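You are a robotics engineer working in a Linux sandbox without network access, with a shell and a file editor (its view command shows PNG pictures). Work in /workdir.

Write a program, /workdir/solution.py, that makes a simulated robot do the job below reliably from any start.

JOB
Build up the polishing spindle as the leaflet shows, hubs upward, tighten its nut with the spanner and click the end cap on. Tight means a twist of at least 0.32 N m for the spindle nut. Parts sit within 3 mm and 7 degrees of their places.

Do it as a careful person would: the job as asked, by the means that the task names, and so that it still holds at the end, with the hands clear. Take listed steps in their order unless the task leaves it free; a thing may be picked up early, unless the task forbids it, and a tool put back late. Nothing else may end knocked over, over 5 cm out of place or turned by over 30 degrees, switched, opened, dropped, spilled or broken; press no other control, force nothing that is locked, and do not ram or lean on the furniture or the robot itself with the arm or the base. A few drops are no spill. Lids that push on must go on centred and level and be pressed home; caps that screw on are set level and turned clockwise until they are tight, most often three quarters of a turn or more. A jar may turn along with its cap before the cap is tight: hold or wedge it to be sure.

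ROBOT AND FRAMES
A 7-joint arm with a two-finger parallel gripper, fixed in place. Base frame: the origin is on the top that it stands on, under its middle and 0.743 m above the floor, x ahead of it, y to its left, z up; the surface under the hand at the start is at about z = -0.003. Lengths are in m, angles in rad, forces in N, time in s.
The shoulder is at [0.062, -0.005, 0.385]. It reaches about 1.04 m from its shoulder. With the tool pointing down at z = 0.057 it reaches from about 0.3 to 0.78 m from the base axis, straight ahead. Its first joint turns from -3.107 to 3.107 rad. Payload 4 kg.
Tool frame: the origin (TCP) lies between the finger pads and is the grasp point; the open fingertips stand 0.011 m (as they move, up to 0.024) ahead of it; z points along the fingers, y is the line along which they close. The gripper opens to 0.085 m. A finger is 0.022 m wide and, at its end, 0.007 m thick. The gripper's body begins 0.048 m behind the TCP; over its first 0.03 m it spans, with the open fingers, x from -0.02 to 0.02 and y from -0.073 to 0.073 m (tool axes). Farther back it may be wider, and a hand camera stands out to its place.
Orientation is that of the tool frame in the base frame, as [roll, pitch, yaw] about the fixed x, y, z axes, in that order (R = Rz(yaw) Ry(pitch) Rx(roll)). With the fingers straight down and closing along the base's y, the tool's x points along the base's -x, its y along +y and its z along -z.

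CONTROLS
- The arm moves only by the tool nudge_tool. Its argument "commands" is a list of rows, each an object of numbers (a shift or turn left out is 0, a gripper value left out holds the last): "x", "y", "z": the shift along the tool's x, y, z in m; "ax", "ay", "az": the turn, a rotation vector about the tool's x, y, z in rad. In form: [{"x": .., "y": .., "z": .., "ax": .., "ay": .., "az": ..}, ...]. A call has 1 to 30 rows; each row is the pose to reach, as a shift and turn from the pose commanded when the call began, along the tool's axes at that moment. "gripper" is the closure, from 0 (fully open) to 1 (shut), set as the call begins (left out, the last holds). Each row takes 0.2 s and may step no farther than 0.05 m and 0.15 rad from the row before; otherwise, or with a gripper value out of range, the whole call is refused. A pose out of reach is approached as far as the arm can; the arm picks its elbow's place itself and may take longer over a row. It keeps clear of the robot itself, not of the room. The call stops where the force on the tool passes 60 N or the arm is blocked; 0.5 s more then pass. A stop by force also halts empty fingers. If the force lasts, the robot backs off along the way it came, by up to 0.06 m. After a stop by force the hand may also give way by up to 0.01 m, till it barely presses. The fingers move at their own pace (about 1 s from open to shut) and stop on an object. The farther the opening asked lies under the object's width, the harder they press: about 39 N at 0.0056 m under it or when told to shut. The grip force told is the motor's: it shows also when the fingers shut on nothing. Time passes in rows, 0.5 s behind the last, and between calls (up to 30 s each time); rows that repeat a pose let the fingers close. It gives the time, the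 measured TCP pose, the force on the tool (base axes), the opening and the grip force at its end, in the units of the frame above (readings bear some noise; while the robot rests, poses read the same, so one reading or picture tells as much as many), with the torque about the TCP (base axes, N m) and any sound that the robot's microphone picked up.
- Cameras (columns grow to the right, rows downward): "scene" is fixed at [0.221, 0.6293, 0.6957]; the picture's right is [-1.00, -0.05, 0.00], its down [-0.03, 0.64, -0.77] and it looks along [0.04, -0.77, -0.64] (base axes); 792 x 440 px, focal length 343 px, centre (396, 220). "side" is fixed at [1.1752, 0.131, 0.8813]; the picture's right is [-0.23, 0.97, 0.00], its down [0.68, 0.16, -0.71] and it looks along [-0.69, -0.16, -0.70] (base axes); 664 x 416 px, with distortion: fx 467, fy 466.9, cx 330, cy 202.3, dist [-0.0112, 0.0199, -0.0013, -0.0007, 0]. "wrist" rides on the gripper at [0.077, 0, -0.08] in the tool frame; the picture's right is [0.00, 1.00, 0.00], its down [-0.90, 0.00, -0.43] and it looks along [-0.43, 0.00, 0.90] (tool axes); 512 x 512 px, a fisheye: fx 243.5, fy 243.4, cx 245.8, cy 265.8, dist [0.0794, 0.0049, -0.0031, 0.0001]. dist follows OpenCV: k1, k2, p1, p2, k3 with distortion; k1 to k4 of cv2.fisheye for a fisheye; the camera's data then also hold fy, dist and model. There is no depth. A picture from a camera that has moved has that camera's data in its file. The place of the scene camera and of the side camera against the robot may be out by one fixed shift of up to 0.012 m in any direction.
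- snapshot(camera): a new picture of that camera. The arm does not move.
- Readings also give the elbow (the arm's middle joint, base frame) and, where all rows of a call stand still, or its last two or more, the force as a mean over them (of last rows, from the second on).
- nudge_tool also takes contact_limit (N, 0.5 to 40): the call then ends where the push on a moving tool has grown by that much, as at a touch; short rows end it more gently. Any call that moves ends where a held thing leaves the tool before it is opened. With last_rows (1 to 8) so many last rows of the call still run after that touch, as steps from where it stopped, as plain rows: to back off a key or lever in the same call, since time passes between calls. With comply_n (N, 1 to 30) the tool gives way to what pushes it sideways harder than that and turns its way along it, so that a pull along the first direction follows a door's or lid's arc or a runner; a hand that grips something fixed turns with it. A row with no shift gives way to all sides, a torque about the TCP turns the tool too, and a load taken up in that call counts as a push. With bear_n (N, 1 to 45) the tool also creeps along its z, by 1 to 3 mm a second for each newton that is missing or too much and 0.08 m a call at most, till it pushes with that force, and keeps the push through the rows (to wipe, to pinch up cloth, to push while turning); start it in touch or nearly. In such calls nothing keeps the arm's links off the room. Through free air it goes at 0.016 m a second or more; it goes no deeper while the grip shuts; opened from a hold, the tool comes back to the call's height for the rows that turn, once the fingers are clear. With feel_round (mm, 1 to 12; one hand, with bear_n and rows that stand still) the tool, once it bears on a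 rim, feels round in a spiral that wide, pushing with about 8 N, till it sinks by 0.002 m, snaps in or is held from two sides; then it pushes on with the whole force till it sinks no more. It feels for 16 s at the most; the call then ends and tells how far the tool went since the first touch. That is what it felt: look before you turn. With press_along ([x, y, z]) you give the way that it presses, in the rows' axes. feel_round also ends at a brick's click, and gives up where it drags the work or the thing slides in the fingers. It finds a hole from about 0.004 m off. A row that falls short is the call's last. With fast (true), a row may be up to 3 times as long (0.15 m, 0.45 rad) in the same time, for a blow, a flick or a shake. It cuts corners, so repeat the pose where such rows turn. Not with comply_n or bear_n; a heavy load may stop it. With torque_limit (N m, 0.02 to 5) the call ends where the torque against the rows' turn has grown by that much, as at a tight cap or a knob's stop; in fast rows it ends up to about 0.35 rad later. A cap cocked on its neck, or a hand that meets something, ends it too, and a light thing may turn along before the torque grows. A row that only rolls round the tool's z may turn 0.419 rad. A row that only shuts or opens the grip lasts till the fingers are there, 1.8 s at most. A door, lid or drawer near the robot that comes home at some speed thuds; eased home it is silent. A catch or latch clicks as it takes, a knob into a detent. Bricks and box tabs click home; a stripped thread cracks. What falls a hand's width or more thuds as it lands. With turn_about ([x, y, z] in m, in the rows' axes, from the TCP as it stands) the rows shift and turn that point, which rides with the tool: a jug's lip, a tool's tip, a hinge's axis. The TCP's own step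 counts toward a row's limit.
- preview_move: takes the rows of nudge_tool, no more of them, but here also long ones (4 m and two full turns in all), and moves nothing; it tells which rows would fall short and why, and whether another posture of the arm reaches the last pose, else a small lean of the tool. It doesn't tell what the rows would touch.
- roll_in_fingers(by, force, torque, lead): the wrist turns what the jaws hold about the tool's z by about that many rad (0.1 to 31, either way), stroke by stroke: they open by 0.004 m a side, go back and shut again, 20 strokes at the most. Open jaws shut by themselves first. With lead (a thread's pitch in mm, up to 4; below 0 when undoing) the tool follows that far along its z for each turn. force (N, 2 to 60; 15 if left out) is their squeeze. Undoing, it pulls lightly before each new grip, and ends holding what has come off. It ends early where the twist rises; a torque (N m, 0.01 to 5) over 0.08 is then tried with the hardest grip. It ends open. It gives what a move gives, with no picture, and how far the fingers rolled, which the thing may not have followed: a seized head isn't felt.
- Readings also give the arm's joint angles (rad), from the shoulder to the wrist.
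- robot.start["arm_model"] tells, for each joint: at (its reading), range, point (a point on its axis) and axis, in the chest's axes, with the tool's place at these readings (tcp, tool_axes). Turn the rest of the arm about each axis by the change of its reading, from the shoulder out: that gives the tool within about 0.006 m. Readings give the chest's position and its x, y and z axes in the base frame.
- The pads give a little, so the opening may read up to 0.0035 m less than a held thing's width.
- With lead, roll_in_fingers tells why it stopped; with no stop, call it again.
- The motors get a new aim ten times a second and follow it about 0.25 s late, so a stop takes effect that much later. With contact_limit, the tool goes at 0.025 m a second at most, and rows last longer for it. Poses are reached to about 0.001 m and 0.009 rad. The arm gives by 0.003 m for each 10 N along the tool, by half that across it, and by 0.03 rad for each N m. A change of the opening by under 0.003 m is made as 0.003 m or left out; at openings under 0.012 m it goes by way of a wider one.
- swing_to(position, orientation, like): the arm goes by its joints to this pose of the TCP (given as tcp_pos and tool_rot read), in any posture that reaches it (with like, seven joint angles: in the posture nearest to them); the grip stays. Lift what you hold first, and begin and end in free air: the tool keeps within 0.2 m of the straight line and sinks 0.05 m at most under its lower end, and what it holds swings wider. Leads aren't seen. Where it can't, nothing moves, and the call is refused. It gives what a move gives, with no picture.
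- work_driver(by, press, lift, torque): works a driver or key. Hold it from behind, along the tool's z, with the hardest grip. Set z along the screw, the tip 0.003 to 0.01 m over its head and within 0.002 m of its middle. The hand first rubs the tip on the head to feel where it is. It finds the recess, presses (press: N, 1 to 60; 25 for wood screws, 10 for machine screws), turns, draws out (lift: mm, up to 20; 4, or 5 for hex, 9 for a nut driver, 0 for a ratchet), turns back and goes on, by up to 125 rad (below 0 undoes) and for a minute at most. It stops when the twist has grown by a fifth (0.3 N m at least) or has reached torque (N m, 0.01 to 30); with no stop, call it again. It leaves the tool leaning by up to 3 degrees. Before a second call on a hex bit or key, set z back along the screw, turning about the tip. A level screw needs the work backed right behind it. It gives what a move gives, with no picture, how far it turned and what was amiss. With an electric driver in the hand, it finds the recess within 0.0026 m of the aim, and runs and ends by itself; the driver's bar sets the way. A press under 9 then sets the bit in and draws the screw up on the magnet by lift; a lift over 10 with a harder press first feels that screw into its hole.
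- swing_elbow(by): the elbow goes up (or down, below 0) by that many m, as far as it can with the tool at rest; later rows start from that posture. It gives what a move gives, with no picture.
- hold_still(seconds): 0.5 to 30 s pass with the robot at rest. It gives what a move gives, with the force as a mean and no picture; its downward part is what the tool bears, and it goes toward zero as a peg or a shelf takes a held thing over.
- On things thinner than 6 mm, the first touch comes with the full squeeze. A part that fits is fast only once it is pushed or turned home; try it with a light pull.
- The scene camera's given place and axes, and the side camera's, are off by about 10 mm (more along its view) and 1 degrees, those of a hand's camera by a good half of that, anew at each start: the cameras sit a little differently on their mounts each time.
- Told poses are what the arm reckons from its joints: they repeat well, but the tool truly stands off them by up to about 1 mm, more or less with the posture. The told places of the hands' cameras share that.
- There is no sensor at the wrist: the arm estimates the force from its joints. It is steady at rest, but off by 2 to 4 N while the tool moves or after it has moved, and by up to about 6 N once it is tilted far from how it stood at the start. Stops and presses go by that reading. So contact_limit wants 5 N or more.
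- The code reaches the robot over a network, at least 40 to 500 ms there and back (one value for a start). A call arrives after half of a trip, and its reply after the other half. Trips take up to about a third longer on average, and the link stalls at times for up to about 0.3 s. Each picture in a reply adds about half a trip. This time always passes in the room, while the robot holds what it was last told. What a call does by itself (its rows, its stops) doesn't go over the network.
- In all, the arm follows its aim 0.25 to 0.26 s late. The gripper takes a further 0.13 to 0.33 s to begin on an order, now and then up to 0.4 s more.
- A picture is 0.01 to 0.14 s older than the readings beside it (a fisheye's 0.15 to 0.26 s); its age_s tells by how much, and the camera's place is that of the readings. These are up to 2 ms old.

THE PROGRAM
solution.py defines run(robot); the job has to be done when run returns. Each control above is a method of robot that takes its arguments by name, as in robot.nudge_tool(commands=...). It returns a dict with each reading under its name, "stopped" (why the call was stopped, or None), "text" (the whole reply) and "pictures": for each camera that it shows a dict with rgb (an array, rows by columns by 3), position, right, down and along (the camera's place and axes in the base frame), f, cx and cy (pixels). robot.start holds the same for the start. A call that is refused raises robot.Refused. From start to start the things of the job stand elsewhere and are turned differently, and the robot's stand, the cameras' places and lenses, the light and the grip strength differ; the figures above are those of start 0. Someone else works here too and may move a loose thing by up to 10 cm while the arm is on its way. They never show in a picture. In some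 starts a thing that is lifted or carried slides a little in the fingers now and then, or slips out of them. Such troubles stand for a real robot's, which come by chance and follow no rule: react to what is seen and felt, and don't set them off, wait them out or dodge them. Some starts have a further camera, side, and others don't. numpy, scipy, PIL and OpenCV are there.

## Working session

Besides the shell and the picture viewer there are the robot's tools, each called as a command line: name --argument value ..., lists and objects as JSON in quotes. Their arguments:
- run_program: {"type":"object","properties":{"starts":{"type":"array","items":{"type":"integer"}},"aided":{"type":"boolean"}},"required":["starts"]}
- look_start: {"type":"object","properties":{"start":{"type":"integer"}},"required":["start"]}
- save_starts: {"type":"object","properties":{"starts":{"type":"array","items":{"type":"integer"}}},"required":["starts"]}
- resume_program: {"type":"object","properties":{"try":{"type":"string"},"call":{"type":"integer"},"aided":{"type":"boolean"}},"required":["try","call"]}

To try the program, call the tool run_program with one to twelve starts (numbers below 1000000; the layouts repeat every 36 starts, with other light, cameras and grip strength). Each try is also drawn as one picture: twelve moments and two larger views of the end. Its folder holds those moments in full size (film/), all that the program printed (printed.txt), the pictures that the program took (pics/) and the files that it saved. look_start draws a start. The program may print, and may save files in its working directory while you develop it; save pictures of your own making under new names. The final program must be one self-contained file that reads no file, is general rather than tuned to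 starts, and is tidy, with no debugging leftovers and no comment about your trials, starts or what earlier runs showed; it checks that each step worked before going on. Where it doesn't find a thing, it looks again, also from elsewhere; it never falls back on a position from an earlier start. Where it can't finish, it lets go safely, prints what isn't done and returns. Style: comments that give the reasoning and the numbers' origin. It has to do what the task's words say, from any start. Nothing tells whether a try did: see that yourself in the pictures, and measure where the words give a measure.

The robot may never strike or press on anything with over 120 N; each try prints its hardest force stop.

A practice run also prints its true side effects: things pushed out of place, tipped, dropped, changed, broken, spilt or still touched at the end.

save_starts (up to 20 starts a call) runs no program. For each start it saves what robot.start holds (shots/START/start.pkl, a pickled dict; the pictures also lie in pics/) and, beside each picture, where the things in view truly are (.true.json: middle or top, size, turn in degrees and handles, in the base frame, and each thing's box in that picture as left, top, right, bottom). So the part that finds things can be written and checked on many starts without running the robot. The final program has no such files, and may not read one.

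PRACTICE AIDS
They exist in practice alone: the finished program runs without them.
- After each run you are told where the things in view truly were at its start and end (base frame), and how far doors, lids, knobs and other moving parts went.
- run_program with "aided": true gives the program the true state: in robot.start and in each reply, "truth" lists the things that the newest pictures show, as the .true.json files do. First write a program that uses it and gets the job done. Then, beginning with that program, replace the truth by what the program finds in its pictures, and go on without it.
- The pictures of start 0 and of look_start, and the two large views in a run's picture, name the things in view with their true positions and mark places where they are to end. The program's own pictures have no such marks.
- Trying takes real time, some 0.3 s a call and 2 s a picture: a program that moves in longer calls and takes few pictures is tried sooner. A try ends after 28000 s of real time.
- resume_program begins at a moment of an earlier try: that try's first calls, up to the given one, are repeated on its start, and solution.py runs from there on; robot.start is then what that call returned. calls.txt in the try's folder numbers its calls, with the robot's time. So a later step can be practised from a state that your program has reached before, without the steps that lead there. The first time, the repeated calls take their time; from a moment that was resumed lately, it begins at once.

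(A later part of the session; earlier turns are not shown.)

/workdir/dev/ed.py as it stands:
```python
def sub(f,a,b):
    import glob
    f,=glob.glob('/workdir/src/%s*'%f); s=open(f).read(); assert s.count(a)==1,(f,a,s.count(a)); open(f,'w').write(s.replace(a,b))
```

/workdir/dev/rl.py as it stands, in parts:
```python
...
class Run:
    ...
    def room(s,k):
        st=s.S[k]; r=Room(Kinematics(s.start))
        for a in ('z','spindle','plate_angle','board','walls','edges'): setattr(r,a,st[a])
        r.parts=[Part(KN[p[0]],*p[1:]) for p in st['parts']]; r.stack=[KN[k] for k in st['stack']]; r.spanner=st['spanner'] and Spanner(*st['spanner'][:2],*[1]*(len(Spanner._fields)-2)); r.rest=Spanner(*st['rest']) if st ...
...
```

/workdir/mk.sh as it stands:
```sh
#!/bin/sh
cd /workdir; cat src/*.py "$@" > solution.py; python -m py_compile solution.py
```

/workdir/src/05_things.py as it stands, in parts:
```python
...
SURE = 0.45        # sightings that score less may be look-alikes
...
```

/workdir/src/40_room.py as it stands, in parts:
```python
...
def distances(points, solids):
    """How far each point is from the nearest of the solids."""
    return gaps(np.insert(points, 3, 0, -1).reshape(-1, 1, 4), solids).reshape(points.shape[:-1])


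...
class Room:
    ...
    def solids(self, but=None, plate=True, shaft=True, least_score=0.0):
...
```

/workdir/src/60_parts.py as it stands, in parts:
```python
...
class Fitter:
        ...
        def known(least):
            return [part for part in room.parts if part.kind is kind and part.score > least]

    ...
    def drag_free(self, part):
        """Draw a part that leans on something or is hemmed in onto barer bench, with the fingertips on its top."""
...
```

```bash
cd /workdir && cat src/60_parts*
```

```text
# ---------------------------------------------------------------- handling the parts

HEADINGS = np.radians(np.arange(0, 360, 10))
# A part is led down the whole shaft, which clears the camera from a lean of 0.87 on.
# Beyond 1.05 the back of the hand would meet the bench.
THREADING_LEANS = (0.92, 1.0)
TIPPING_LEANS = (-0.7, -0.57, 0.87, 1.0)      # a right angle apart; under -0.7 the camera would meet the bench
ANY_LEANS = (-0.25, 0.0, 0.3, 0.6, 0.85, 1.0)
ROOMY = 0.004       # the least room for the hand that covers the errors of sight and arm

# offset is the middle of the part's underside, in tool axes.
Held = namedtuple("Held", "kind offset lean")


def pad_point(lean, width):
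    """Where, in tool axes, the underside of a gripped part has its middle: level with the pads'
    lowest corner, and centred in the width that they have 5 mm above it."""
    t, h = np.maximum(np.abs(lean), 1e-6), 0.005
    front = np.minimum(h / np.tan(t), 0.022 * np.cos(t) - (h - 0.022 * np.sin(t)) * np.tan(t))
    ahead = (front - h * np.tan(t)) / 2
    return np.stack([np.where(lean < 0, -1, 1) * (ahead * np.cos(t) - 0.011), 0 * t,
                     fingertip(width) + ahead * np.sin(t)], -1)


class Fitter:
    """Takes parts from the bench to the spindle."""

    def __init__(self, arm, room, eyes):
        self.arm, self.room, self.eyes = arm, room, eyes
        self.wanted = self.held = None      # the kind whose turn it is, and what the hand holds

    def back_off(self, distance=0.06):
        self.arm.shift(-distance * self.arm.aim_axes[:, 2])

    def point_at(self, spot, opening=0.0, shaft=True):
        """Bring the fingertips straight down to 25 mm over a spot."""
        arm, room = self.arm, self.room
        R = hand_axes(HEADINGS, 0 * HEADINGS)
        p = np.tile(spot + fingertip(opening) * UP, (len(R), 1))
        arm.jaws(opening)
        plans = room.plans(arm.joints, [(p + 0.025 * UP, R), (p, R)], hand_balls(opening), room.solids(shaft=shaft))
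        arm.line(p[0] + 0.025 * UP, R[travel(arm, room, plans).index])

    def feel_bench(self):
        """Sight gives the bench's height to 3 mm, a light touch to 0.5 mm."""
        arm, room = self.arm, self.room
        spots = room.free_spots(room.spindle, 0.06)[:30]
        patches = spots[:, None] + grid((0, 0), 0.025, 0.005, 0).reshape(-1, 3)
        bareness = plan_view(self.eyes.views, lambda view: view.wood, patches).mean(1)
        self.point_at(room.random.choice(spots[np.argsort(-bareness)[:5 + 5 * room.setbacks]]))
        missed = arm.shift(-0.035 * UP, step=0.002, contact_limit=6)
        z = arm.place[2] - fingertip(0)
        self.back_off()
        if missed or abs(z - room.z) > 0.006:
            self.eyes.note(self.eyes.picture())
            raise Trouble("the fingers did not meet the bench where it was seen")
        room.z = z

    # -------- picking up

    def grips(self, part, leans):
        """Plans for gripping a part, and the places, axes, leans and ways out that they index."""
        kind, turns = part.kind, HEADINGS
        askew = wrap(turns + np.pi / 2, np.pi / 3) * (kind is NUT)      # a nut is best held by its flats
        if part.toppled == 1:       # the fingers slant toward its foot, of which a spacer has two
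            turns = np.radians([170, 180, 190] + [-10, 0, 10] * (kind is SPACER))
            askew = wrap(turns, np.pi)
        cost = np.tile(12 * np.abs(askew), len(leans))
        slants, leans = (a.ravel() for a in np.meshgrid(part.angle + turns, leans))
        R = hand_axes(slants + np.pi * (leans < 0), leans)
        floor = part.place + (kind.rim_height if kind in WHEELS else 0) * UP
        if part.toppled:            # the side that it will rest on is to be flush with the pads' foremost corner
            floor = floor - 0.006 * level(slants)
        p = floor - turned(R, pad_point(leans, 2 * kind.radius))
        out = 0.03 * (UP - R[:, :, 2])
        plans = self.room.plans(self.arm.joints, [(p + share * out, R) for share in (1, 0.3, 0.02)],
                                hand_balls(2 * kind.radius + 0.011), self.room.solids(part), cost)
        return plans, list(zip(p, R, leans, out))

    def approach(self, part, leans):
        """Bring the open fingers before a part. Gives the grip that is planned."""
        plans, choices = self.grips(part, leans)
        self.arm.jaws(2 * part.kind.radius + 0.011)
        return choices[travel(self.arm, self.room, plans).index]

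    def has_hold(self, kind):
        """Whether the jaws stand at the part's width, less the pads' give or plus a nut's corners."""
        return -0.0045 < self.arm.opening - 2 * kind.radius < 0.004

    def close_on(self, part, p, R, lean, out):
        """Grip a part and lift it. The fingertips find the floor by touch and close 1 mm above it;
        they advance as they close."""
        arm, kind, width = self.arm, part.kind, 2 * part.kind.radius
        self.room.parts.remove(part)
        arm.line(p + 0.3 * out, R)
        if arm.line(p + 0.012 * UP, step=0.005, contact_limit=8):
            arm.line(p - 0.008 * UP, step=0.0025, contact_limit=6)
        rise = arm.place[2] - p[2] + (fingertip(width) - fingertip(arm.opening)) * np.cos(lean)
        if -0.004 < rise < 0.016:       # after a fall, it may lie with one edge on something
            arm.line(p + (rise + 0.001) * UP, R)
            arm.jaws(width - 0.01)
        if not self.has_hold(kind):
            arm.jaws(width + 0.011)
            arm.line(p + out, R)
            self.eyes.note(self.eyes.picture())
            raise Trouble(f"the fingers did not get hold of the {kind.name}")
        self.held = Held(kind, (part.place + max(rise, 0) * UP - arm.place) @ R * [1, 0, 1], lean)
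        arm.through([(arm.aim + 0.012 * UP, R), (arm.aim + out / 2, R), (p + out, R)])

    def see_again(self, part, view):
        """The part as a new picture shows it; None if it is not there."""
        self.eyes.note(view)
        return next((other for other in self.room.parts
                     if other.kind is part.kind and apart(other.place, part.place) < part.kind.radius), None)

    def pick(self, part, leans):
        """Pick up a part that stands upright."""
        room, kind = self.room, part.kind
        p, R, lean, out = self.approach(part, leans)

        # It may have been moved meanwhile, or have been mistaken from afar.
        view = self.eyes.picture()
        there = self.see_again(part, view)
        match, _ = match_part(view, kind, part.place + kind.height * UP, 0.006)
        if not there or there.toppled or quality(match) < 0.4:
            room.parts = [other for other in room.parts if other is not part]
            raise Trouble(f"the {kind.name} does not stand where it was seen")
        there.place = at_height(view.on_level(match.pixel, room.z + kind.height), room.z)
        p = p + there.place - at_height(p + R @ pad_point(lean, 2 * kind.radius), room.z)
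        if room.hand_gap(p[None] + 0.001 * UP, R[None], hand_balls(self.arm.opening), room.solids(there))[0] < 0:
            raise Trouble(f"something lies in the way to the {kind.name}")
        self.close_on(there, p, R, lean, out)

    def candidates(self, kind):
        """The parts of a kind that stand on the bench, after looking for them and righting them if need be."""
        room = self.room

        def known(least):
            return [part for part in room.parts if part.kind is kind and part.score > least]

        if not known(SURE):
            glimpses = []
            for view in self.eyes.sweep([part.place for part in room.parts if part.score <= SURE]):
                if not known(SURE):
                    self.lay_flat(self.eyes.on_rim(view, kind))
                if known(SURE):
                    break
                glimpses += self.eyes.glimpses(view, kind)
            if glimpses and not known(SURE):
                # Of the places that most pictures agree on, each further attempt takes another.
                self.drag_free(max(glimpses, key=lambda part: (1 + room.setbacks * room.random.random()) * sum(
                    other.score for other in glimpses if apart(other.place, part.place) < 0.015)))
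        for part in known(SURE):
            if part.toppled:
                self.stand_up(part)
        standing = [part for part in known(SURE) or known(0) if not part.toppled]
        if not standing:
            raise Trouble(f"no {kind.name} is seen standing on the bench")
        return standing

    def take(self, kind, leans):
        """Get a part of this kind into the hand, at one of these leans."""
        self.wanted = kind
        # The far ones go first, before the stack has grown into the arm's way.
        parts = sorted(self.candidates(kind), key=lambda part: -apart(part.place, self.arm.kin.shoulder))
        for part in parts:
            if any(plan.gap > ROOMY for plan in self.grips(part, leans)[0][:5]):
                return self.pick(part, leans)
        # None has room for that grip: carry one to a bare place with any grip.
        part = max(parts, key=lambda part: max([plan.gap for plan in self.grips(part, ANY_LEANS)[0]], default=0))
        self.pick(part, ANY_LEANS)
        return self.pick(self.set_down(), leans)

    # -------- righting what has fallen

    def stand_up(self, part):
        """Turn a part that lies on its side or its head until it stands."""
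        for _ in range(4):
            part = self.see_again(part, self.eyes.look(part.place, 0.17, bearing(self.arm.axes[:, 0]), 0.45))
            if not part or not part.toppled:
                return
            part = self.turn_over(part) if part.kind in WHEELS else self.tip_up(part)

    def tip_up(self, part):
        """Grip a spacer or cap aslant, tip the hand through a right angle and set it down."""
        self.close_on(part, *self.approach(part, TIPPING_LEANS))
        lean = self.held.lean - np.sign(self.held.lean) * np.pi / 2
        self.held = Held(part.kind, pad_point(lean, 2 * part.kind.radius), lean)
        return self.set_down()

    def come_to_rim(self, wheel, rolls, load=None):
        """Bring the hand, with one finger over the other, above a wheel's rim. Gives the pose in which
        the lower of the open fingers touches the bench under that rim, its roll, and the way inward."""
        arm, room = self.arm, self.room
        headings, rolls = (a.ravel() for a in np.meshgrid(HEADINGS, rolls))
        R, inward = hand_axes(headings, THREADING_LEANS[-1] + 0 * rolls) @ about(2, rolls), level(headings)
        toe = np.outer(-np.sign(R[:, 2, 1]), [0, OPEN / 2 + 0.007, 0]) + fingertip(OPEN) * UP
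        p = wheel.place - wheel.kind.rim * inward - turned(R, toe)
        poses = [(p + up * UP + ahead * inward, R) for up, ahead in ((0.06, -0.012), (0, -0.012), (0, 0.012))]
        beyond = wheel.place + (wheel.kind.rim + 0.02) * inward      # it will slide a little that way
        cost = -30 * np.minimum(distances(beyond, room.solids(wheel)), 0.02)
        index = travel(arm, room, room.plans(arm.joints, poses, hand_balls(OPEN), room.solids(wheel), cost), load).index
        return p[index], R[index], rolls[index], inward[index]

    def turn_over(self, wheel):
        """A wheel is wider than the jaws. When it lies on its hub, it is taken by the rim as a plate is."""
        arm, room, kind = self.arm, self.room, wheel.kind
        p, R, roll, inward = self.come_to_rim(wheel, [np.pi / 2, -np.pi / 2])
        room.parts.remove(wheel)
        arm.line(p - 0.012 * inward - 0.008 * UP, R, step=0.003, contact_limit=6)
        arm.line(at_height(p + 0.012 * inward, arm.place[2] + 0.001), R, step=0.004, contact_limit=10)
        # The closing finger raises the rim by 22 mm; another 22 mm tilt the wheel as much as the pads.
        arm.shift(0.005 * inward + 0.022 * UP, step=0.005)
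        arm.jaws(0)
        if abs(arm.opening - kind.rim_height) > 0.005:
            arm.jaws(OPEN)
            self.back_off()
            raise Trouble(f"the fingers did not get hold of the {kind.name}'s rim")
        arm.shift(0.04 * UP)

        laid = Part(kind, room.free_spots(wheel.place)[0], 0.0, SURE + 0.01, 0.003)
        rim = circle(kind.rim - 0.01, 12)[0] @ about(0, np.pi / 2) + (kind.rim + 0.01) * UP
        p, R, _, inward = self.come_to_rim(laid, [-roll], np.column_stack([rim, np.full(12, 0.015)]))
        arm.line(p + 0.023 * UP, R, step=0.005, contact_limit=8)
        # Going forward keeps the opening finger under the rim while that sinks.
        arm.line(p + 0.015 * inward + 0.004 * UP, step=0.003, gripper=0)
        arm.shift(-0.025 * inward, step=0.005)
        self.back_off()
        room.parts.append(laid)
        return laid

    def lay_flat(self, part):
        """If a part was seen on its rim, look at it from right above and push it over, until it lies."""
        for _ in range(4):
            if part:
                view = self.eyes.look(part.place, 0.15 + 2 * part.kind.rim, bearing(self.arm.axes[:, 0]))
                self.eyes.note(view)
                part = self.eyes.on_rim(view, part.kind)
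            if part:
                self.push_over(part)

    def push_over(self, part):
        """Push with the shut fingertips against the upper third of its face, toward the barer side."""
        arm, room, rim = self.arm, self.room, part.kind.rim
        room.parts = [other for other in room.parts if other.score > SURE or apart(other.place, part.place) > 2 * rim]
        ways, turns, leans = (a.ravel() for a in np.meshgrid(
            [part.angle, part.angle + np.pi], [-np.pi / 2, 0, np.pi / 2], [0, 0.45, 0.9]))
        R, push = hand_axes(ways + turns, leans), level(ways)
        p = part.place + 1.3 * rim * UP - turned(R, pad_point(leans, 0))
        poses = [(p + up * UP + ahead * push, R) for up, ahead in ((0.06, -0.035), (0, -0.035), (0, 0.02))]
        cost = -50 * np.minimum(distances(part.place + 1.3 * rim * push, room.solids()), rim + 0.01)
        plans = room.plans(arm.joints, poses, hand_balls(0), room.solids(), cost)
        arm.jaws(0)
        room.parts.append(part)
        try:
            index = travel(arm, room, plans).index
        finally:
            room.parts.remove(part)
        for places, _ in poses[1:]:
            arm.line(places[index], R[index], step=0.004, contact_limit=8)
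        arm.shift(0.06 * UP)

    def drag_free(self, part):
        """Draw a part that leans on something or is hemmed in onto barer bench, with the fingertips on its top."""
        arm, room, kind = self.arm, self.room, part.kind
        room.parts = [other for other in room.parts if apart(other.place, part.place) > kind.radius]
        ways, headings, leans = (a.ravel() for a in np.meshgrid(HEADINGS[::2], HEADINGS[::3], [0, 0.45, 0.9]))
        R, shifts = hand_axes(headings, leans), 0.06 * level(ways)
        p = part.place + (kind.height + PLATE_TOP) * UP - turned(R, pad_point(leans, 0))
        track = part.place + np.linspace(0, shifts, 5)
        bare = np.minimum(distances(track, room.solids()), room.inside_bench(track) - 0.05)
        plans = room.plans(arm.joints, [(p + 0.04 * UP, R), (p, R), (p + shifts, R)], hand_balls(0), room.solids(),
                           -300 * np.minimum(bare, kind.rim + 0.04).mean(0))
        arm.jaws(0)
        index = travel(arm, room, plans).index
        arm.line(p[index] - 0.02 * UP, R[index], step=0.003, contact_limit=7)
        arm.shift(shifts[index], step=0.003, bear_n=8, press_along=(-UP @ R[index]).tolist())
        arm.shift(0.05 * UP)
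        self.eyes.note(self.eyes.look(track[-1, index], 0.2, headings[index]))

    # -------- carrying

    def carry(self, above, down_to, shaft):
        """Bring the part's underside to a point, from where there is room to lower it to a height
        and to back off. Then look whether it has slid, and make up for that."""
        arm, room, (kind, offset, lean) = self.arm, self.room, self.held
        R = hand_axes(HEADINGS, lean + 0 * HEADINGS)
        top, low = above - R @ offset, at_height(above, down_to) - R @ offset
        poses = [(p, R) for p in (top, (top + low) / 2, low, low - 0.06 * R[:, :, 2])]
        rim = offset + circle(max(kind.rim - 0.01, 0), 12, 0.01)[0] @ R[0]
        plans = room.plans(arm.joints, poses, hand_balls(2 * kind.radius + 0.012), room.solids(shaft=shaft))
        index = travel(arm, room, plans, np.column_stack([rim, np.full(12, 0.01)])).index
        arm.line(top[index], R[index])

        view = self.eyes.picture()
        expected = arm.place + arm.axes @ offset + kind.height * UP
        match, _ = match_part(view, kind, expected, 0.008)
        if quality(match) > 0.45 and lean > 0.5:      # with less lean the pads hide too much of it
            slide = (view.on_level(match.pixel, expected[2]) - expected) @ R[index] * [1, 0, 1]
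            self.held = self.held._replace(offset=offset + slide)

    @property
    def underside(self):
        return self.arm.place + self.arm.axes @ self.held.offset

    def lead(self, point, R, **options):
        """Move the part's underside straight to a point."""
        return self.arm.line(point - R @ self.held.offset, R, **options)

    def let_go(self):
        self.arm.jaws(2 * self.held.kind.radius + 0.012)
        self.held = None
        self.back_off()

    def set_down(self):
        """Put the part on a bare place of the bench."""
        room = self.room
        spot = room.free_spots(self.arm.place)[0]
        self.carry(spot + 0.04 * UP, room.z, True)
        self.lead(spot - 0.005 * UP, self.arm.aim_axes, step=0.003, contact_limit=7)
        room.parts.append(Part(self.held.kind, spot, bearing(self.arm.axes[:, 1]), SURE + 0.01, 0.003))
        self.let_go()
        return room.parts[-1]

    def lower_onto_spindle(self, seat):
        """Lead the part down over the tip until it stops; seat is the height where it should."""
        arm, room = self.arm, self.room
        tip = room.spindle + TIP * UP
        self.carry(tip + 0.02 * UP, seat, False)
        R = arm.aim_axes
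        # If it stands on the tip or on the shaft's shoulder, try again a little to each side.
        for miss in np.vstack([np.zeros(3), circle(0.0015, 6)[0], circle(0.003, 10)[0]]):
            self.lead(tip + miss + 0.005 * UP, R, rest=1)
            self.lead(at_height(tip + miss, seat - 0.006), R, step=0.01, contact_limit=10)
            for _ in range(3):
                if seat + 0.003 < self.underside[2] < tip[2] - 0.005:     # it rubs: give way sideways
                    self.lead(at_height(self.underside, seat - 0.006), R, step=0.01, contact_limit=14, comply_n=4)
            if self.underside[2] < max(seat + 0.004, room.z + THREAD_TOP - 0.006):
                break
            self.lead(at_height(self.underside, tip[2] + 0.005), R, step=0.006)
        else:
            raise Trouble(f"the {self.held.kind.name} does not go over the spindle's tip")
        # The shaft has pushed the part toward where its axis truly is.
        room.spindle = room.spindle + 0.3 * at_height(self.underside - room.spindle, 0)

    # -------- the leaflet's steps

    def height_on_spindle(self, kind):
        """How far above its seat the top part is seen, if it is of this kind."""
        eyes, room = self.eyes, self.room
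        height = eyes.top_of_stack(eyes.picture(), kind)
        for change in (0.5, -1.5):
            if height is None or height > 0.004:
                view = eyes.look(at_height(room.spindle, room.stack_top), 0.2, bearing(self.arm.axes[:, 0]) + change, 0.9)
                height = eyes.top_of_stack(view, kind)
        return height

    def stack(self, kind):
        """Put the next part on the spindle."""
        room = self.room
        self.take(kind, THREADING_LEANS)
        try:
            self.lower_onto_spindle(room.stack_top)
            felt_home = abs(self.underside[2] - room.stack_top) < 0.003 and self.has_hold(kind)
        except Slipped:
            if apart(self.underside, room.spindle) > 0.005:
                raise
            felt_home = False       # it may have run down the shaft by itself
        self.let_go()
        if not felt_home and self.height_on_spindle(kind) is None:
            raise Slipped(f"the {kind.name} is not on the spindle")
        room.stack.append(kind)

    def roll_nut(self, height):
        """Roll the nut down from this height over its seat until it just touches. Gives its new height."""
        arm, left, stopped = self.arm, 2 * np.pi * height / PITCH, None
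        for _ in range(10):
            # Noise can feign so small a twist. After an early stop it goes on more firmly, but only to the seat.
            by, torque = (min(left, 31), 0.18) if stopped else (31, 0.06)
            reply = arm.call("roll_in_fingers", by=by, lead=1000 * PITCH, torque=torque)
            left, stopped = left - reply["fingers rolled"], reply["stopped"]
            if stopped and left < 0.2:
                break
        arm.jaws(0.04)
        self.back_off()
        height = self.height_on_spindle(NUT)
        if height is None:
            raise Slipped("the nut is not on the spindle")
        return height

    def run_nut_down(self):
        """Set the nut on the thread and roll it down with the fingers, leaving the rest to the spanner."""
        room = self.room
        self.take(NUT, [0.0])
        self.lower_onto_spindle(room.z + THREAD_TOP + 0.001)
        self.held = None
        height = self.roll_nut(NUT.height)
        for _ in range(2):
            if height > 0.004:
                self.point_at(at_height(room.spindle, room.stack_top + height + 0.002), 0.04, shaft=False)
                self.arm.shift(-0.025 * UP, step=0.003, contact_limit=8)
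                height = self.roll_nut(height)
        if height > 0.004:
            raise Trouble("the nut has not run down")
        room.stack.append(NUT)

    def set_cap(self):
        arm, room = self.arm, self.room
        self.take(CAP, [0.0])
        arm.snapped = False
        self.lower_onto_spindle(room.z + CAP_FOOT)
        self.let_go()
        room.stack.append(CAP)

    def press_cap(self):
        """Press on the cap's dome with the shut fingertips, harder and harder until it clicks."""
        arm = self.arm
        self.point_at(self.room.spindle + (CAP_FOOT + CAP.height) * UP, shaft=False)
        arm.shift(-0.035 * UP, step=0.002, contact_limit=8)
        for _ in range(14):
            if not arm.snapped and length(arm.force) < 48:      # push fits take 45 N at most
                arm.shift(-0.003 * UP, step=0.001, rest=2)
        self.back_off()
        if not arm.snapped:
            raise Trouble("no click was heard")
```

```bash
cd /workdir && cat src/00_head.py src/80_job.py src/50_eyes.py; cat dev/res.py; tail -c 600 solution.py
```

```text
"""Build up the polishing spindle, tighten its nut with the spanner, click the cap on."""
from collections import namedtuple

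import cv2
import numpy as np
from scipy import ndimage
from scipy.optimize import least_squares
from scipy.sparse.csgraph import dijkstra
from scipy.spatial.transform import Rotation

UP = np.array([0.0, 0.0, 1.0])
OPEN = 0.0855      # the jaws' opening at a closure of 0


class Trouble(Exception):
    """A step did not work out."""


class Slipped(Trouble):
    """What the hand held has left it."""


# ---------------------------------------------------------------- geometry

def turn(vector):
    """Rotation matrix (or a stack of them) of a rotation vector."""
    return Rotation.from_rotvec(vector).as_matrix()


def turned(matrices, vectors):
    """Each vector turned by its own matrix."""
    return np.einsum("nij,nj->ni", matrices, vectors)


def turn_vector(matrix):
    return Rotation.from_matrix(matrix).as_rotvec()


def about(axis, angle):
    """Rotation about coordinate axis 0, 1 or 2; angle may be an array."""
    return turn(np.multiply.outer(angle, np.eye(3)[axis]))


def level(angle):
    """Level unit vector(s) with this bearing."""
    angle = np.asarray(angle, float)
    return np.stack([np.cos(angle), np.sin(angle), 0 * angle], -1)


def bearing(vector):
    return np.arctan2(vector[..., 1], vector[..., 0])


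def length(vector):
    return np.linalg.norm(vector, axis=-1)


def apart(a, b):
    """Distance as seen from above."""
    return length(np.asarray(a)[..., :2] - np.asarray(b)[..., :2])


def wrap(angle, period=2 * np.pi):
    return (angle + period / 2) % period - period / 2


def at_height(point, z):
    return np.array([point[0], point[1], z])


def hand_axes(heading, lean):
    """Tool axes with level jaws. The camera is on the side of the heading; with lean > 0 the
    fingers point that way too, which brings the camera on top."""
    return about(2, heading) @ about(1, -np.asarray(lean, float)) @ np.diag([1.0, -1.0, -1.0])


# ---------------------------------------------------------------- the job

# Without a vital step, those after it cannot be done.
Step = namedtuple("Step", "name do tries vital", defaults=[True])


class Job:
    def __init__(self, robot):
        self.arm = Arm(robot)
        self.room = Room(self.arm.kin)
        self.eyes = Eyes(self.arm, self.room)
        self.fitter = Fitter(self.arm, self.room, self.eyes)
        self.tightener = Tightener(self.arm, self.room, self.eyes)

    def steps(self):
        fitter, tightener = self.fitter, self.tightener
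        return [Step("look the bench over", self.eyes.survey, 2),
                Step("measure the bench", self.measure, 4),
                *(Step(f"put on the {kind.name} (step {n})", lambda kind=kind: fitter.stack(kind), 8)
                  for n, kind in enumerate(STACK, 2)),
                Step("run the nut down", fitter.run_nut_down, 8),
                Step("tighten the nut", tightener.tighten, 12),
                Step("put the spanner back", tightener.put_away, 12, vital=False),
                Step("put the spanner's rest back", tightener.return_rest, 4, vital=False),
                Step("set the cap on the tip", fitter.set_cap, 8),
                Step("click the cap home", fitter.press_cap, 2)]

    def measure(self):
        self.fitter.feel_bench()
        self.eyes.calibrate(z_doubt=1e-5)
        self.eyes.find_spanner()
        self.room.rest = self.room.spanner

    def recover(self, trouble):
        """Empty the hand; if something fell, see where it went."""
        if isinstance(trouble, Slipped):
            if self.tightener.held:
                self.room.spanner = self.room.rest._replace(middle=at_height(self.arm.place, self.room.z + ON_BENCH))
            self.room.fallen.add(self.fitter.wanted)
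            self.fitter.held, self.tightener.held = None, False
            next(self.eyes.sweep([self.arm.place]), None)
        elif self.fitter.held:
            self.fitter.set_down()
        elif self.tightener.held:
            self.tightener.lay_down()

    def persist(self, step):
        """Tells whether the step worked in the end."""
        trouble = None
        for attempt in range(step.tries + 1):
            self.room.setbacks = attempt
            try:
                if trouble:
                    self.recover(trouble)
                if attempt < step.tries:
                    step.do()
                    return True
            except (Trouble, self.arm.robot.Refused) as error:
                print(f"Trying to {step.name}: {error}.")
                trouble = error
        return False

    def stand_clear(self):
        arm, room = self.arm, self.room
        try:
            if self.fitter.held or self.tightener.held:     # no way to its place: lower it where it is
                arm.line(at_height(arm.aim, room.z), contact_limit=8)
            self.eyes.look(room.bench_middle, 0.55, bearing(arm.axes[:, 0]))
        except Trouble as trouble:
            print(f"The hand stays where it is: {trouble}.")


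def run(robot):
    job = Job(robot)
    undone, stuck = [], False
    for step in job.steps():
        if stuck or not job.persist(step):
            undone.append(step.name)
            stuck = stuck or step.vital or job.tightener.held
    job.stand_clear()
    print(f"Not done: {'; '.join(undone)}." if undone else "The spindle is built up.")
# ---------------------------------------------------------------- looking round

class Eyes:
    """Looks with the wrist camera and keeps the room's picture of things up to date."""

    def __init__(self, arm, room):
        self.arm, self.room = arm, room
        self.mount = np.zeros(6)
        self.views = [View(arm.robot.start["pictures"]["wrist"], self.mount)]     # of the survey
        self.camera = (self.views[0].told_place - arm.place) @ arm.axes

    def picture(self):
        self.arm.rest()     # a picture is up to 0.26 s old
        return View(self.arm.robot.snapshot(camera="wrist")["pictures"]["wrist"], self.mount)

    def look(self, spot, distance, heading, lean=0.2):
        """A picture of a spot, from as near to this distance, heading and lean as there is room for."""
        arm, room = self.arm, self.room
        if arm.opening < 0.08:
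            arm.jaws(OPEN)
        turns, leans, scales = (a.ravel() for a in np.meshgrid(
            np.radians(np.arange(-180, 180, 20)), [0.2, 0.45, 0.7, 0.9], [0.8, 1, 1.3, 1.7]))
        R = hand_axes(heading + turns, leans)
        # The spot shows between the picture's middle and its upper rim, clear of the fingers.
        sight = about(1, -0.2) @ UP
        p = spot - R @ self.camera - (distance * scales)[:, None] * (R @ sight)
        hidden = ~in_sight(spot, p + R @ self.camera, STAND, 0.35)
        cost = np.abs(turns) + 2 * np.abs(leans - lean) + 3 * np.abs(scales - 1) + 3 * hidden
        plans = room.plans(arm.joints, [(p, R)], hand_balls(OPEN) + [0, 0, 0, 0.02], room.solids(), cost)
        travel(arm, room, [plan for plan in plans if p[plan.index, 2] > room.z + 0.05])
        return self.picture()

    # -------- the survey at the beginning

    def survey(self):
        """Look the bench over from high up, then the spindle's plate from close by."""
        arm, room = self.arm, self.room

        def add(*wish):
            try:
                self.views.append(self.look(*wish))
            except Trouble as trouble:
                print(f"One view is left out: {trouble}.")

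        heading = bearing(arm.axes[:, 0])
        room.edges = find_bench(self.views, room.z)
        for change in (0, -np.sign(arm.joints[6]) * np.pi / 2):
            add(room.bench_middle if room.edges else np.array([0.45, 0, room.z]), 0.55, heading + change)
            room.edges = find_bench(self.views, room.z)
        for change in (0, 1.5, 3.0):
            self.find_furniture()
            along, offset = room.sides[-1]
            half = along * (offset - along @ room.bench_middle)
            for share in (-0.6, -0.2, 0.2, 0.6):
                add(room.bench_middle + share * half, 0.42, bearing(share * half) + change)
            if self.find_furniture():
                break
        else:
            raise Trouble("the spindle or the leaflet is not to be seen")
        self.calibrate()
        room.spanner = max(filter(None, (find_spanner(view, room.z + ON_REST) for view in self.views)),
                           key=lambda spanner: spanner.score, default=None)
        heading = bearing(arm.axes[:, 0])
        for n in range(4):
            add(room.spindle, 0.24, heading + n * np.pi / 2, 0.8)
        self.calibrate()

    def find_furniture(self):
        room = self.room
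        room.edges = find_bench(self.views, room.z)
        if not room.edges:
            raise Trouble("the bench is not to be seen")
        spots = room.bench_cells(0.03)
        room.board = find_board(self.views, spots[room.inside_bench(spots) > 0.05])
        room.spindle, room.plate_angle = find_plate(self.views, room.bench_cells(0.003), 0.003) or (None, 0.0)
        if room.board is not None:
            self.place_walls()
        return room.board is not None and room.spindle is not None

    def place_walls(self):
        """The wall is behind the long side on which the leaflet stands. Beyond the bench's ends
        there may be a pillar."""
        room = self.room
        leaflet = room.board[0] + 0.1 * level(room.board[1]) - room.bench_middle
        front, ahead = min(room.sides[:2], key=lambda side: side[0] @ leaflet)
        room.walls = [(-front, WALL - ahead)] + [(normal, offset + 0.08) for normal, offset in room.sides[2:]]

    def widen_bench(self, view):
        """The stand hides an end of the bench from the survey; a later picture may show more of it."""
        edges = find_bench(self.views + [view], self.room.z, self.room.sides[:2])
        if sum(offset for _, offset in edges) > sum(offset for _, offset in self.room.edges) + 0.03:
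            self.views.append(view)
            self.room.edges = edges
            self.place_walls()

    def calibrate(self, z_doubt=0.01):
        """Find the camera's mount and the bench's height for which all views put each round part
        at one place. Then take stock of everything anew."""
        room, views = self.room, self.views
        seen = [(n, KINDS.index(part.kind), view.project(part.place + part.kind.height * UP), part.kind.height, part.grain)
                for n, view in enumerate(views) for part in find_parts(view, room.z)
                if part.kind not in (NUT, CAP) and part.score > SURE and part.grain < 0.004]
        if len(seen) < 12:
            raise Trouble("too few parts are to be seen")
        numbers, kinds, uv, heights, grains = map(np.array, zip(*seen))

        def places(x):
            self.mount[:] = x[:6]
            return np.vstack([view.on_level(uv[numbers == n], x[6] + heights[numbers == n, None])[:, :2]
                              for n, view in enumerate(views)])

        def misfit(x, i, j):
            at = places(x)
            doubt = np.hypot(0.001, 0.3 * np.hypot(grains[i], grains[j]))     # the arm's and the pixels'
            return np.r_[((at[i] - at[j]) / doubt[:, None]).ravel(), x[:6] / 0.01, (x[6] - room.z) / z_doubt]

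        x = np.r_[self.mount, room.z]
        for gate in (0.045, 0.015, 0.006):      # like parts lie over 0.05 m apart
            at = places(x)
            pairs = np.nonzero((numbers[:, None] < numbers) & (kinds[:, None] == kinds) & (length(at[:, None] - at) < gate))
            x = least_squares(misfit, x, args=pairs, x_scale=0.001, loss="soft_l1").x
        self.mount[:], room.z = x[:6], x[6]

        self.find_furniture()
        self.find_axis()
        room.parts = []
        for view in views:
            self.note(view)

    def find_axis(self):
        """The spindle stands in the middle of its plate's four bolts."""
        room = self.room
        if room.spindle is None:
            raise Trouble("the spindle is not to be seen")
        for reach in (0.009, 0.004):
            offsets = BOLT_CIRCLE * level(room.plate_angle + np.pi / 4 + np.arange(4) * np.pi / 2)
            seen = []
            for view in self.views:
                for offset in offsets:
                    bolt = room.spindle + offset + BOLT_TOP * UP
                    if view.sees(bolt)[0] and view.pixel_size(bolt) < 0.002:
                        match = view.match(bolt, circle(BOLT_RADIUS, 24), reach)
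                        if quality(match) > 0.55:
                            seen.append((offset, view.on_level(match.pixel, bolt[2]) - bolt, view.pixel_size(bolt)))
            if len(seen) >= 4:
                offset, error, grain = map(np.array, zip(*seen))
                x = least_squares(lambda x: ((error - x[2] * np.cross(UP, offset))[:, :2] - x[:2]).ravel()
                                  / np.repeat(0.7 * grain, 2), np.zeros(3), loss="soft_l1").x
                room.spindle, room.plate_angle = room.spindle + at_height(x, 0), room.plate_angle + x[2]

    # -------- keeping up with what moves

    def note(self, view):
        """Enter the parts that a picture shows, and strike those where it shows bare wood."""
        room = self.room

        def gone(part):
            points = part.place + circle(0.75 * part.kind.rim, 12, part.kind.rim_height)[0]
            return (view.pixel_size(part.place) < 0.25 * part.kind.radius and view.sees(points).all()
                    and pixels(view.wood, view.project(points)).mean() > 0.8)

        room.parts = [part for part in room.parts if not gone(part)]
        toppled = [part for kind in PROFILES if kind in room.fallen for part in find_toppled(view, room.z, kind)]
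        toppled += [part for kind in WHEELS if kind in room.fallen for part in find_hub_down(view, room.z, kind)]
        for new in find_parts(view, room.z) + toppled:
            olds = [old for old in room.parts if apart(old.place, new.place) < max(old.kind.rim, new.kind.rim)]
            # The newer sighting counts unless it is clearly the poorer.
            if (new.score > 0.3 and all(new.score / new.grain > 0.8 * old.score / old.grain for old in olds)
                    and room.in_the_open(view, new)):
                room.parts = [part for part in room.parts if part not in olds] + [new]

    def on_rim(self, view, kind):
        """A fallen part of this kind that stands on its rim, or None."""
        room = self.room
        if kind in PROFILES or kind not in room.fallen:
            return None
        seen = find_on_rim(view, room.z, kind, room.solids(least_score=SURE))
        return next((part for part in seen if room.in_the_open(view, part)), None)

    def glimpses(self, view, kind):
        """Places where a fallen part's colour shows, and no other thing is known to have it."""
        room = self.room
        others = room.solids(least_score=SURE, plate=False)
        return [part for part in find_by_colour(view, room.z, kind) if kind in room.fallen and room.inside_bench(part.place) > 0.03
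                and distances(part.place, others) > 0 and in_sight(part.place + 0.03 * UP, view.place[None], others)[0]]

    def sweep(self, first_spots):
        """Pictures of these spots, and then of the whole bench, twice over."""
        room = self.room

        def spots():
            yield from first_spots
            for shift in (0.05, 0.15):
                cells = room.bench_cells(0.2).reshape(-1, 3) + [shift, shift, 0]
                yield from sorted(cells[room.inside_bench(cells) > 0], key=lambda cell: apart(cell, self.arm.place))

        for spot in spots():
            try:
                view = self.look(at_height(spot, room.z), 0.3, bearing(spot) + room.random.uniform(-1.5, 1.5))
            except Trouble:
                continue
            self.widen_bench(view)
            self.note(view)
            yield view

    def find_spanner(self):
        """Look closely where the spanner is thought to be, and then everywhere."""
        room = self.room
        for view in self.sweep([] if room.spanner is None else [room.spanner.middle] * 4):
            spanner = find_spanner(view, room.z + ON_REST)
            if room.rest is not None and not (spanner and room.on_rest(spanner)):
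                spanner = find_spanner(view, room.z + ON_BENCH) or spanner
            if spanner and room.inside_bench(spanner.middle) > 0:
                room.spanner = spanner
                return
        raise Trouble("the spanner is not to be seen")

    def top_of_stack(self, view, kind):
        """How far above its seat a part of this kind is on the spindle; None if it isn't."""
        seat = at_height(self.room.spindle, self.room.stack_top + kind.height)
        # Light differs with the height, so only the hue is held to closely.
        like = view.likeness(kind.tint, np.r_[0.8, 0.1 + 0.3 * np.abs(kind.tint[1:])])
        best = (0.3, None)
        for z in np.arange(seat[2], self.room.z + TIP + kind.height, 0.006):
            top = at_height(seat, z)
            if view.sees(top)[0]:
                match, _ = match_part(view, kind, top, 0.003)
                face = view.project(top + circle((kind.radius + BORE) / 2)[0])
                score = quality(match) * np.median(pixels(like, face)) ** 0.5
                if score > best[0]:
                    ray = view.ray(match.pixel)
                    best = (score, view.place[2] + ray[2] * apart(view.place, seat) / length(ray[:2]) - seat[2])
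        return best[1]


# usage: res.py run_start stepname  -> writes dev/_res.py, prints call number
import sys,pickle,glob,base64
run,s=sys.argv[1].split('_'); d=f'/workdir/runs/{int(run):03d}_start{s}'; D=pickle.load(open(d+'/log.pkl','rb')); k=int(sys.argv[2]); st=D['states'][k]
print(d,'call',st['n'],st['stack'][-1:])
blob=base64.b64encode(pickle.dumps((st,D['start']))).decode()
open('/workdir/dev/_res.py','w').write(f'''
import base64
_st,_start=pickle.loads(base64.b64decode("{blob}"))
def _job(robot):
    s=dict(_start); s.update({{k:v for k,v in robot.hold_still(seconds=.5).items() if 'chest' not in k}}); s['pictures']=robot.snapshot(camera='wrist')['pictures']; robot.start=s
    job=Job(robot); r=job.room; KN={{k.name:k for k in KINDS}}; job.eyes.mount[:]=_st['mount']
    for k in ('z','spindle','plate_angle','board','walls','edges'): setattr(r,k,_st[k])
    r.parts=[Part(KN[p[0]],*p[1:]) for p in _st['parts']]; r.stack=[KN[k] for k in _st['stack']]; r.spanner=_st['spanner'] and Spanner(*_st['spanner'][:2],.5)
    r.rest=Spanner(*_st['rest']) if _st.get('rest') else r.spanner; job.eyes.widen_bench=lambda v:0
    return job
def _run(robot):
    job=_job(robot); steps=job.steps()[{k+1}:{sys.argv[3] if len(sys.argv)>3 else ''}]
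    while steps and job.persist(steps[0]): steps.pop(0)
    job.stand_clear(); print('left',len(steps))
''')
h=lambda v:0
    return job
def _run(robot):
    job=_job(robot); steps=job.steps()[10:]
    while steps and job.persist(steps[0]): steps.pop(0)
    job.stand_clear(); print('left',len(steps))

def _run(robot):
    job=_job(robot); f,room=job.fitter,job.room
    K=(FELT,BRUSH,MOP,COLLAR,FLANGE,WASHER,NUT)
    room.fallen|=set(K)
    room.parts=[p for p in room.parts if p.kind not in (COLLAR,WASHER,NUT) and p.grain!=.003]
    for kind in (FELT,MOP,NUT):
        f.wanted=kind
        job.persist(Step('right '+kind.name,lambda:(f.take(kind,THREADING_LEANS),f.set_down()),3))
    job.stand_clear()
```

```bash
cd /workdir && python - <<'E'
import sys; sys.path.insert(0,'dev')
from ed import sub
sub('60','''        if not known(SURE):
            glimpses = []
''','''        if known(SURE) and kind in room.fallen and room.setbacks in (3, 5):      # it resists where it lies
            self.drag_free(min(known(SURE), key=lambda part: distances(part.place, room.solids(part))))
        if not known(SURE):
            glimpses = []
''')
E
sed -i 's/for kind in (FELT,MOP,NUT)/for kind in (FELT,)/' dev/x6.py && ./mk.sh dev/hook.py dev/_res.py dev/x6.py; cat dev/hook.py | head -80
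```

```text
# ======== development hook
import pickle,sys,time,traceback
np.set_printoptions(suppress=True,precision=4,linewidth=250)
_T=[]; _L=[]; _J=[]
def _f(x,n=1,k=1): return '['+' '.join('%.*f'%(n,v*k) for v in np.ravel(x))+']'
class Proxy:
    def __init__(s,r): s.r=r; s.start=r.start; s.Refused=r.Refused; s.n=0; s.truth=None
    def __getattr__(s,name):
        def f(**k):
            st=[fr.name for fr in traceback.extract_stack()[:-1] if fr.name not in('w','call','through','line','<lambda>','persist','run','_run','<module>','main','_run_code','_run_module_as_main')][-4:]
            r=getattr(s.r,name)(**k); s.n+=1; s.truth=r.get('truth') if name=='snapshot' else s.truth
            _L.append((s.n,name,st,{a:b for a,b in r.items() if a!='pictures'},k))
            if name=='swing_to' and not r['stopped'] and np.abs(np.array(k['like'])-r['joint angles']).max()>.15: _T.append(f"# OTHER POSTURE {_f(k['like'],2)} {r['joint angles']}")
            if name=='snapshot': _T.append(f"{s.n} PIC {'/'.join(st)}")
            elif name!='hold_still':
                ex=[l[:90] for l in r['text'].split('\n') if l.startswith('heard') or 'out of reach' in l or l.startswith('fingers rolled')]
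                _T.append(f"{s.n} {r['t']:.0f} {'/'.join(st)} {_f(r['tcp_pos'],1,1e3)} F{_f(r['wrist_force'],0)} o{r['opening']*1e3:.1f} {(r['stopped'] or '')[:45]} {' '.join(ex)}")
            return r
        return f
def _wrap(cls,name,show):
    g=getattr(cls,name)
    def w(self,*a,**k):
        t=time.time(); r=g(self,*a,**k)
        try: _T.append(f'# {name} '+str(show(self,r,*a)))
        except Exception as e: _T.append(f'# {name} ?? {e!r}')
        return r
    setattr(cls,name,w)
def _tr(o,name,near):
    T=[t for t in (o.arm.robot.truth or []) if t['name']==name]
    return min(T,key=lambda t:length(np.array(t['centre'])-near)) if T else None
def _carry(f,r,*a):
    t=_tr(f,f.held.kind.name,f.underside)
    return f"{f.held.kind.name} off{_f(f.held.offset,1,1e3)}"+(f" err{_f(f.underside-at_height(t['centre'],t['foot_top_z'][0]),1,1e3)} tilt {t['tilt']}" if t else '')
def _sp(s,r,*a):
    t=_tr(s,'spanner',s.arm.place); m=s.arm.place+s.arm.axes@s.middle; ax=s.arm.axes@s.axes
    return f"slot{_f((s.slot-s.gripped[0])@s.axes,1,1e3)} side {s.side} pitch {np.degrees(np.arcsin(ax[2,0])):.1f} yaw {np.degrees(bearing(-ax[:,0])):.1f} "+(f"true yaw {t['yaw']} tilt {t['tilt']} dc{_f((t['centre']-m)@ax,1,1e3)} ft{_f(t['foot_top_z']-m[2],1,1e3)}" if t else '')
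def _cal(e,r,*a):
    pickle.dump((e.mount,e.room),open('room.pkl','wb')) if 0 else pickle.dump(_state(),open('room.pkl','wb'))
    return f"{_f(e.mount,1,1e3)} sp{_f(e.room.spindle,1,1e3)} parts {len(e.room.parts)} {e.room.spanner}"
def _state():
    j=_J[0]; r=j.room
    return dict(n=j.arm.robot.n,mount=j.eyes.mount.copy(),joints=j.arm.joints,parts=[(p.kind.name,p.place,p.angle,p.score,p.grain) for p in r.parts],stack=[k.name for k in r.stack],spanner=r.spanner and tuple(r.spanner),rest=r.rest and tuple(r.rest),**{k:getattr(r,k) for k in('z','spindle','plate_angle','board','walls','edges')})
_S=[]
_wrap(Eyes,'calibrate',_cal)
_wrap(Eyes,'top_of_stack',lambda e,r,v,k:(k.name,r))
_wrap(Eyes,'find_spanner',lambda e,r:e.room.spanner)
_wrap(Fitter,'carry',_carry)
_wrap(Fitter,'pick',lambda f,r,p,l:f"{p.kind.name} at{_f(p.place,0,1e3)} off{_f(f.held.offset,1,1e3)} lean {f.held.lean}")
_wrap(Fitter,'lower_onto_spindle',lambda f,r,seat:f"{f.held.kind.name} {_f(f.underside-at_height(f.room.spindle,seat),1,1e3)} sp{_f(f.room.spindle,1,1e3)}")
_wrap(Tightener,'face_nut',lambda s,r:f"{(np.degrees(s.corner)+30)%60:.1f} {(_tr(s,'spindle nut',s.nut_top) or {}).get('yaw',0)%60} {_f((s.nut_top-s.room.spindle)@about(2,s.corner),1,1e3)} pull {r}")
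_wrap(Tightener,'see_nut',lambda s,r,*a:f"{(np.degrees(s.corner)+30)%60:.1f} {(_tr(s,'spindle nut',s.nut_top) or {}).get('yaw',0)%60}")
_wrap(Tightener,'follow_slot',_sp)
_wrap(Tightener,'twist',lambda s,r:(round(r,2),s.arm.reply['ft_torque'][2]))
_wrap(Job,'persist',lambda j,r,st:(_S.append(_state()),st.name,r,j.arm.robot.n)[1:])
_wrap(Job,'__init__',lambda j,r,*a:_J.append(j))
_print=print
def print(*a): _T.append('## '+' '.join(map(str,a))); _print(_J[0].arm.robot.n,*a)
_run=run
def run(robot):
    try: _run(Proxy(robot))
    finally:
        open('trace.txt','w').write('\n'.join(_T)+'\n'); pickle.dump(dict(log=_L,states=_S,start={k:v for k,v in robot.start.items() if k!='pictures'}),open('log.pkl','wb'))
```

resume_program --try "053_start243" --call 356

```text
start 243: the program ran to its end; ended at 1187 s after 271 calls; force stops 0; side effects: none; picture: runs/058_start243/film.png
truly, at the start (base frame, m): shaft collar middle [0.857, -0.327, 0.0], turned 126.0 degrees; flange middle [0.748, -0.163, -0.002], turned 0.0 degrees; felt wheel middle [0.719, -0.495, 0.008], turned -46.0 degrees; flange middle [0.357, 0.013, -0.002], turned 91.0 degrees; spacer middle [0.495, -0.285, 0.003], turned 121.0 degrees; flange middle [0.817, -0.244, -0.002], turned 167.0 degrees; brush wheel middle [0.609, -0.339, 0.008], turned 105.0 degrees; flange middle [0.443, -0.025, -0.002], turned 111.0 degrees; spacer middle [0.584, -0.097, 0.003], turned -117.0 degrees; flange middle [0.706, -0.27, -0.002], turned 36.0 degrees; mop wheel middle [0.354, -0.214, 0.008], turned 175.0 degrees; flange middle [0.544, -0.001, -0.002], turned -104.0 degrees; thrust washer middle [0.39, 0.084, -0.002], turned 25.0 degrees; spindle nut middle [0.662, -0.098, -0.001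], turned 0.0 degrees; end cap middle [0.371, 0.231, 0.003], turned 56.0 degrees
truly, at the end (base frame, m): shaft collar middle [0.585, -0.363, 0.012], turned 170.0 degrees; flange middle [0.748, -0.163, -0.002], turned 0.0 degrees; felt wheel middle [0.468, -0.177, 0.02], turned -90.0 degrees; flange middle [0.357, 0.013, -0.002], turned 91.0 degrees; spacer middle [0.451, -0.278, 0.003], turned 104.0 degrees; flange middle [0.626, -0.323, -0.002], turned 101.0 degrees; brush wheel middle [0.542, -0.915, -0.008], turned 144.0 degrees; flange middle [0.443, -0.025, -0.002], turned 111.0 degrees; spacer middle [0.584, -0.097, 0.003], turned -117.0 degrees; flange middle [0.706, -0.27, -0.002], turned 36.0 degrees; mop wheel middle [0.319, -0.208, 0.008], turned -161.0 degrees; flange middle [0.544, -0.001, -0.002], turned -104.0 degrees; thrust washer middle [0.437, 0.109, 0.008], turned 50.0 degrees; spindle nut middle [0.67, -0.114, 0.003], turned -7.0 degrees; end cap middle [0.371, 0.231, 0.003], turned 56.0 degrees
233 Trying to right felt wheel: the fingers did not get hold of the felt wheel's rim.
249 Trying to right felt wheel: the felt wheel does not stand where it was seen.
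264 Trying to right felt wheel: the felt wheel does not stand where it was seen.
```

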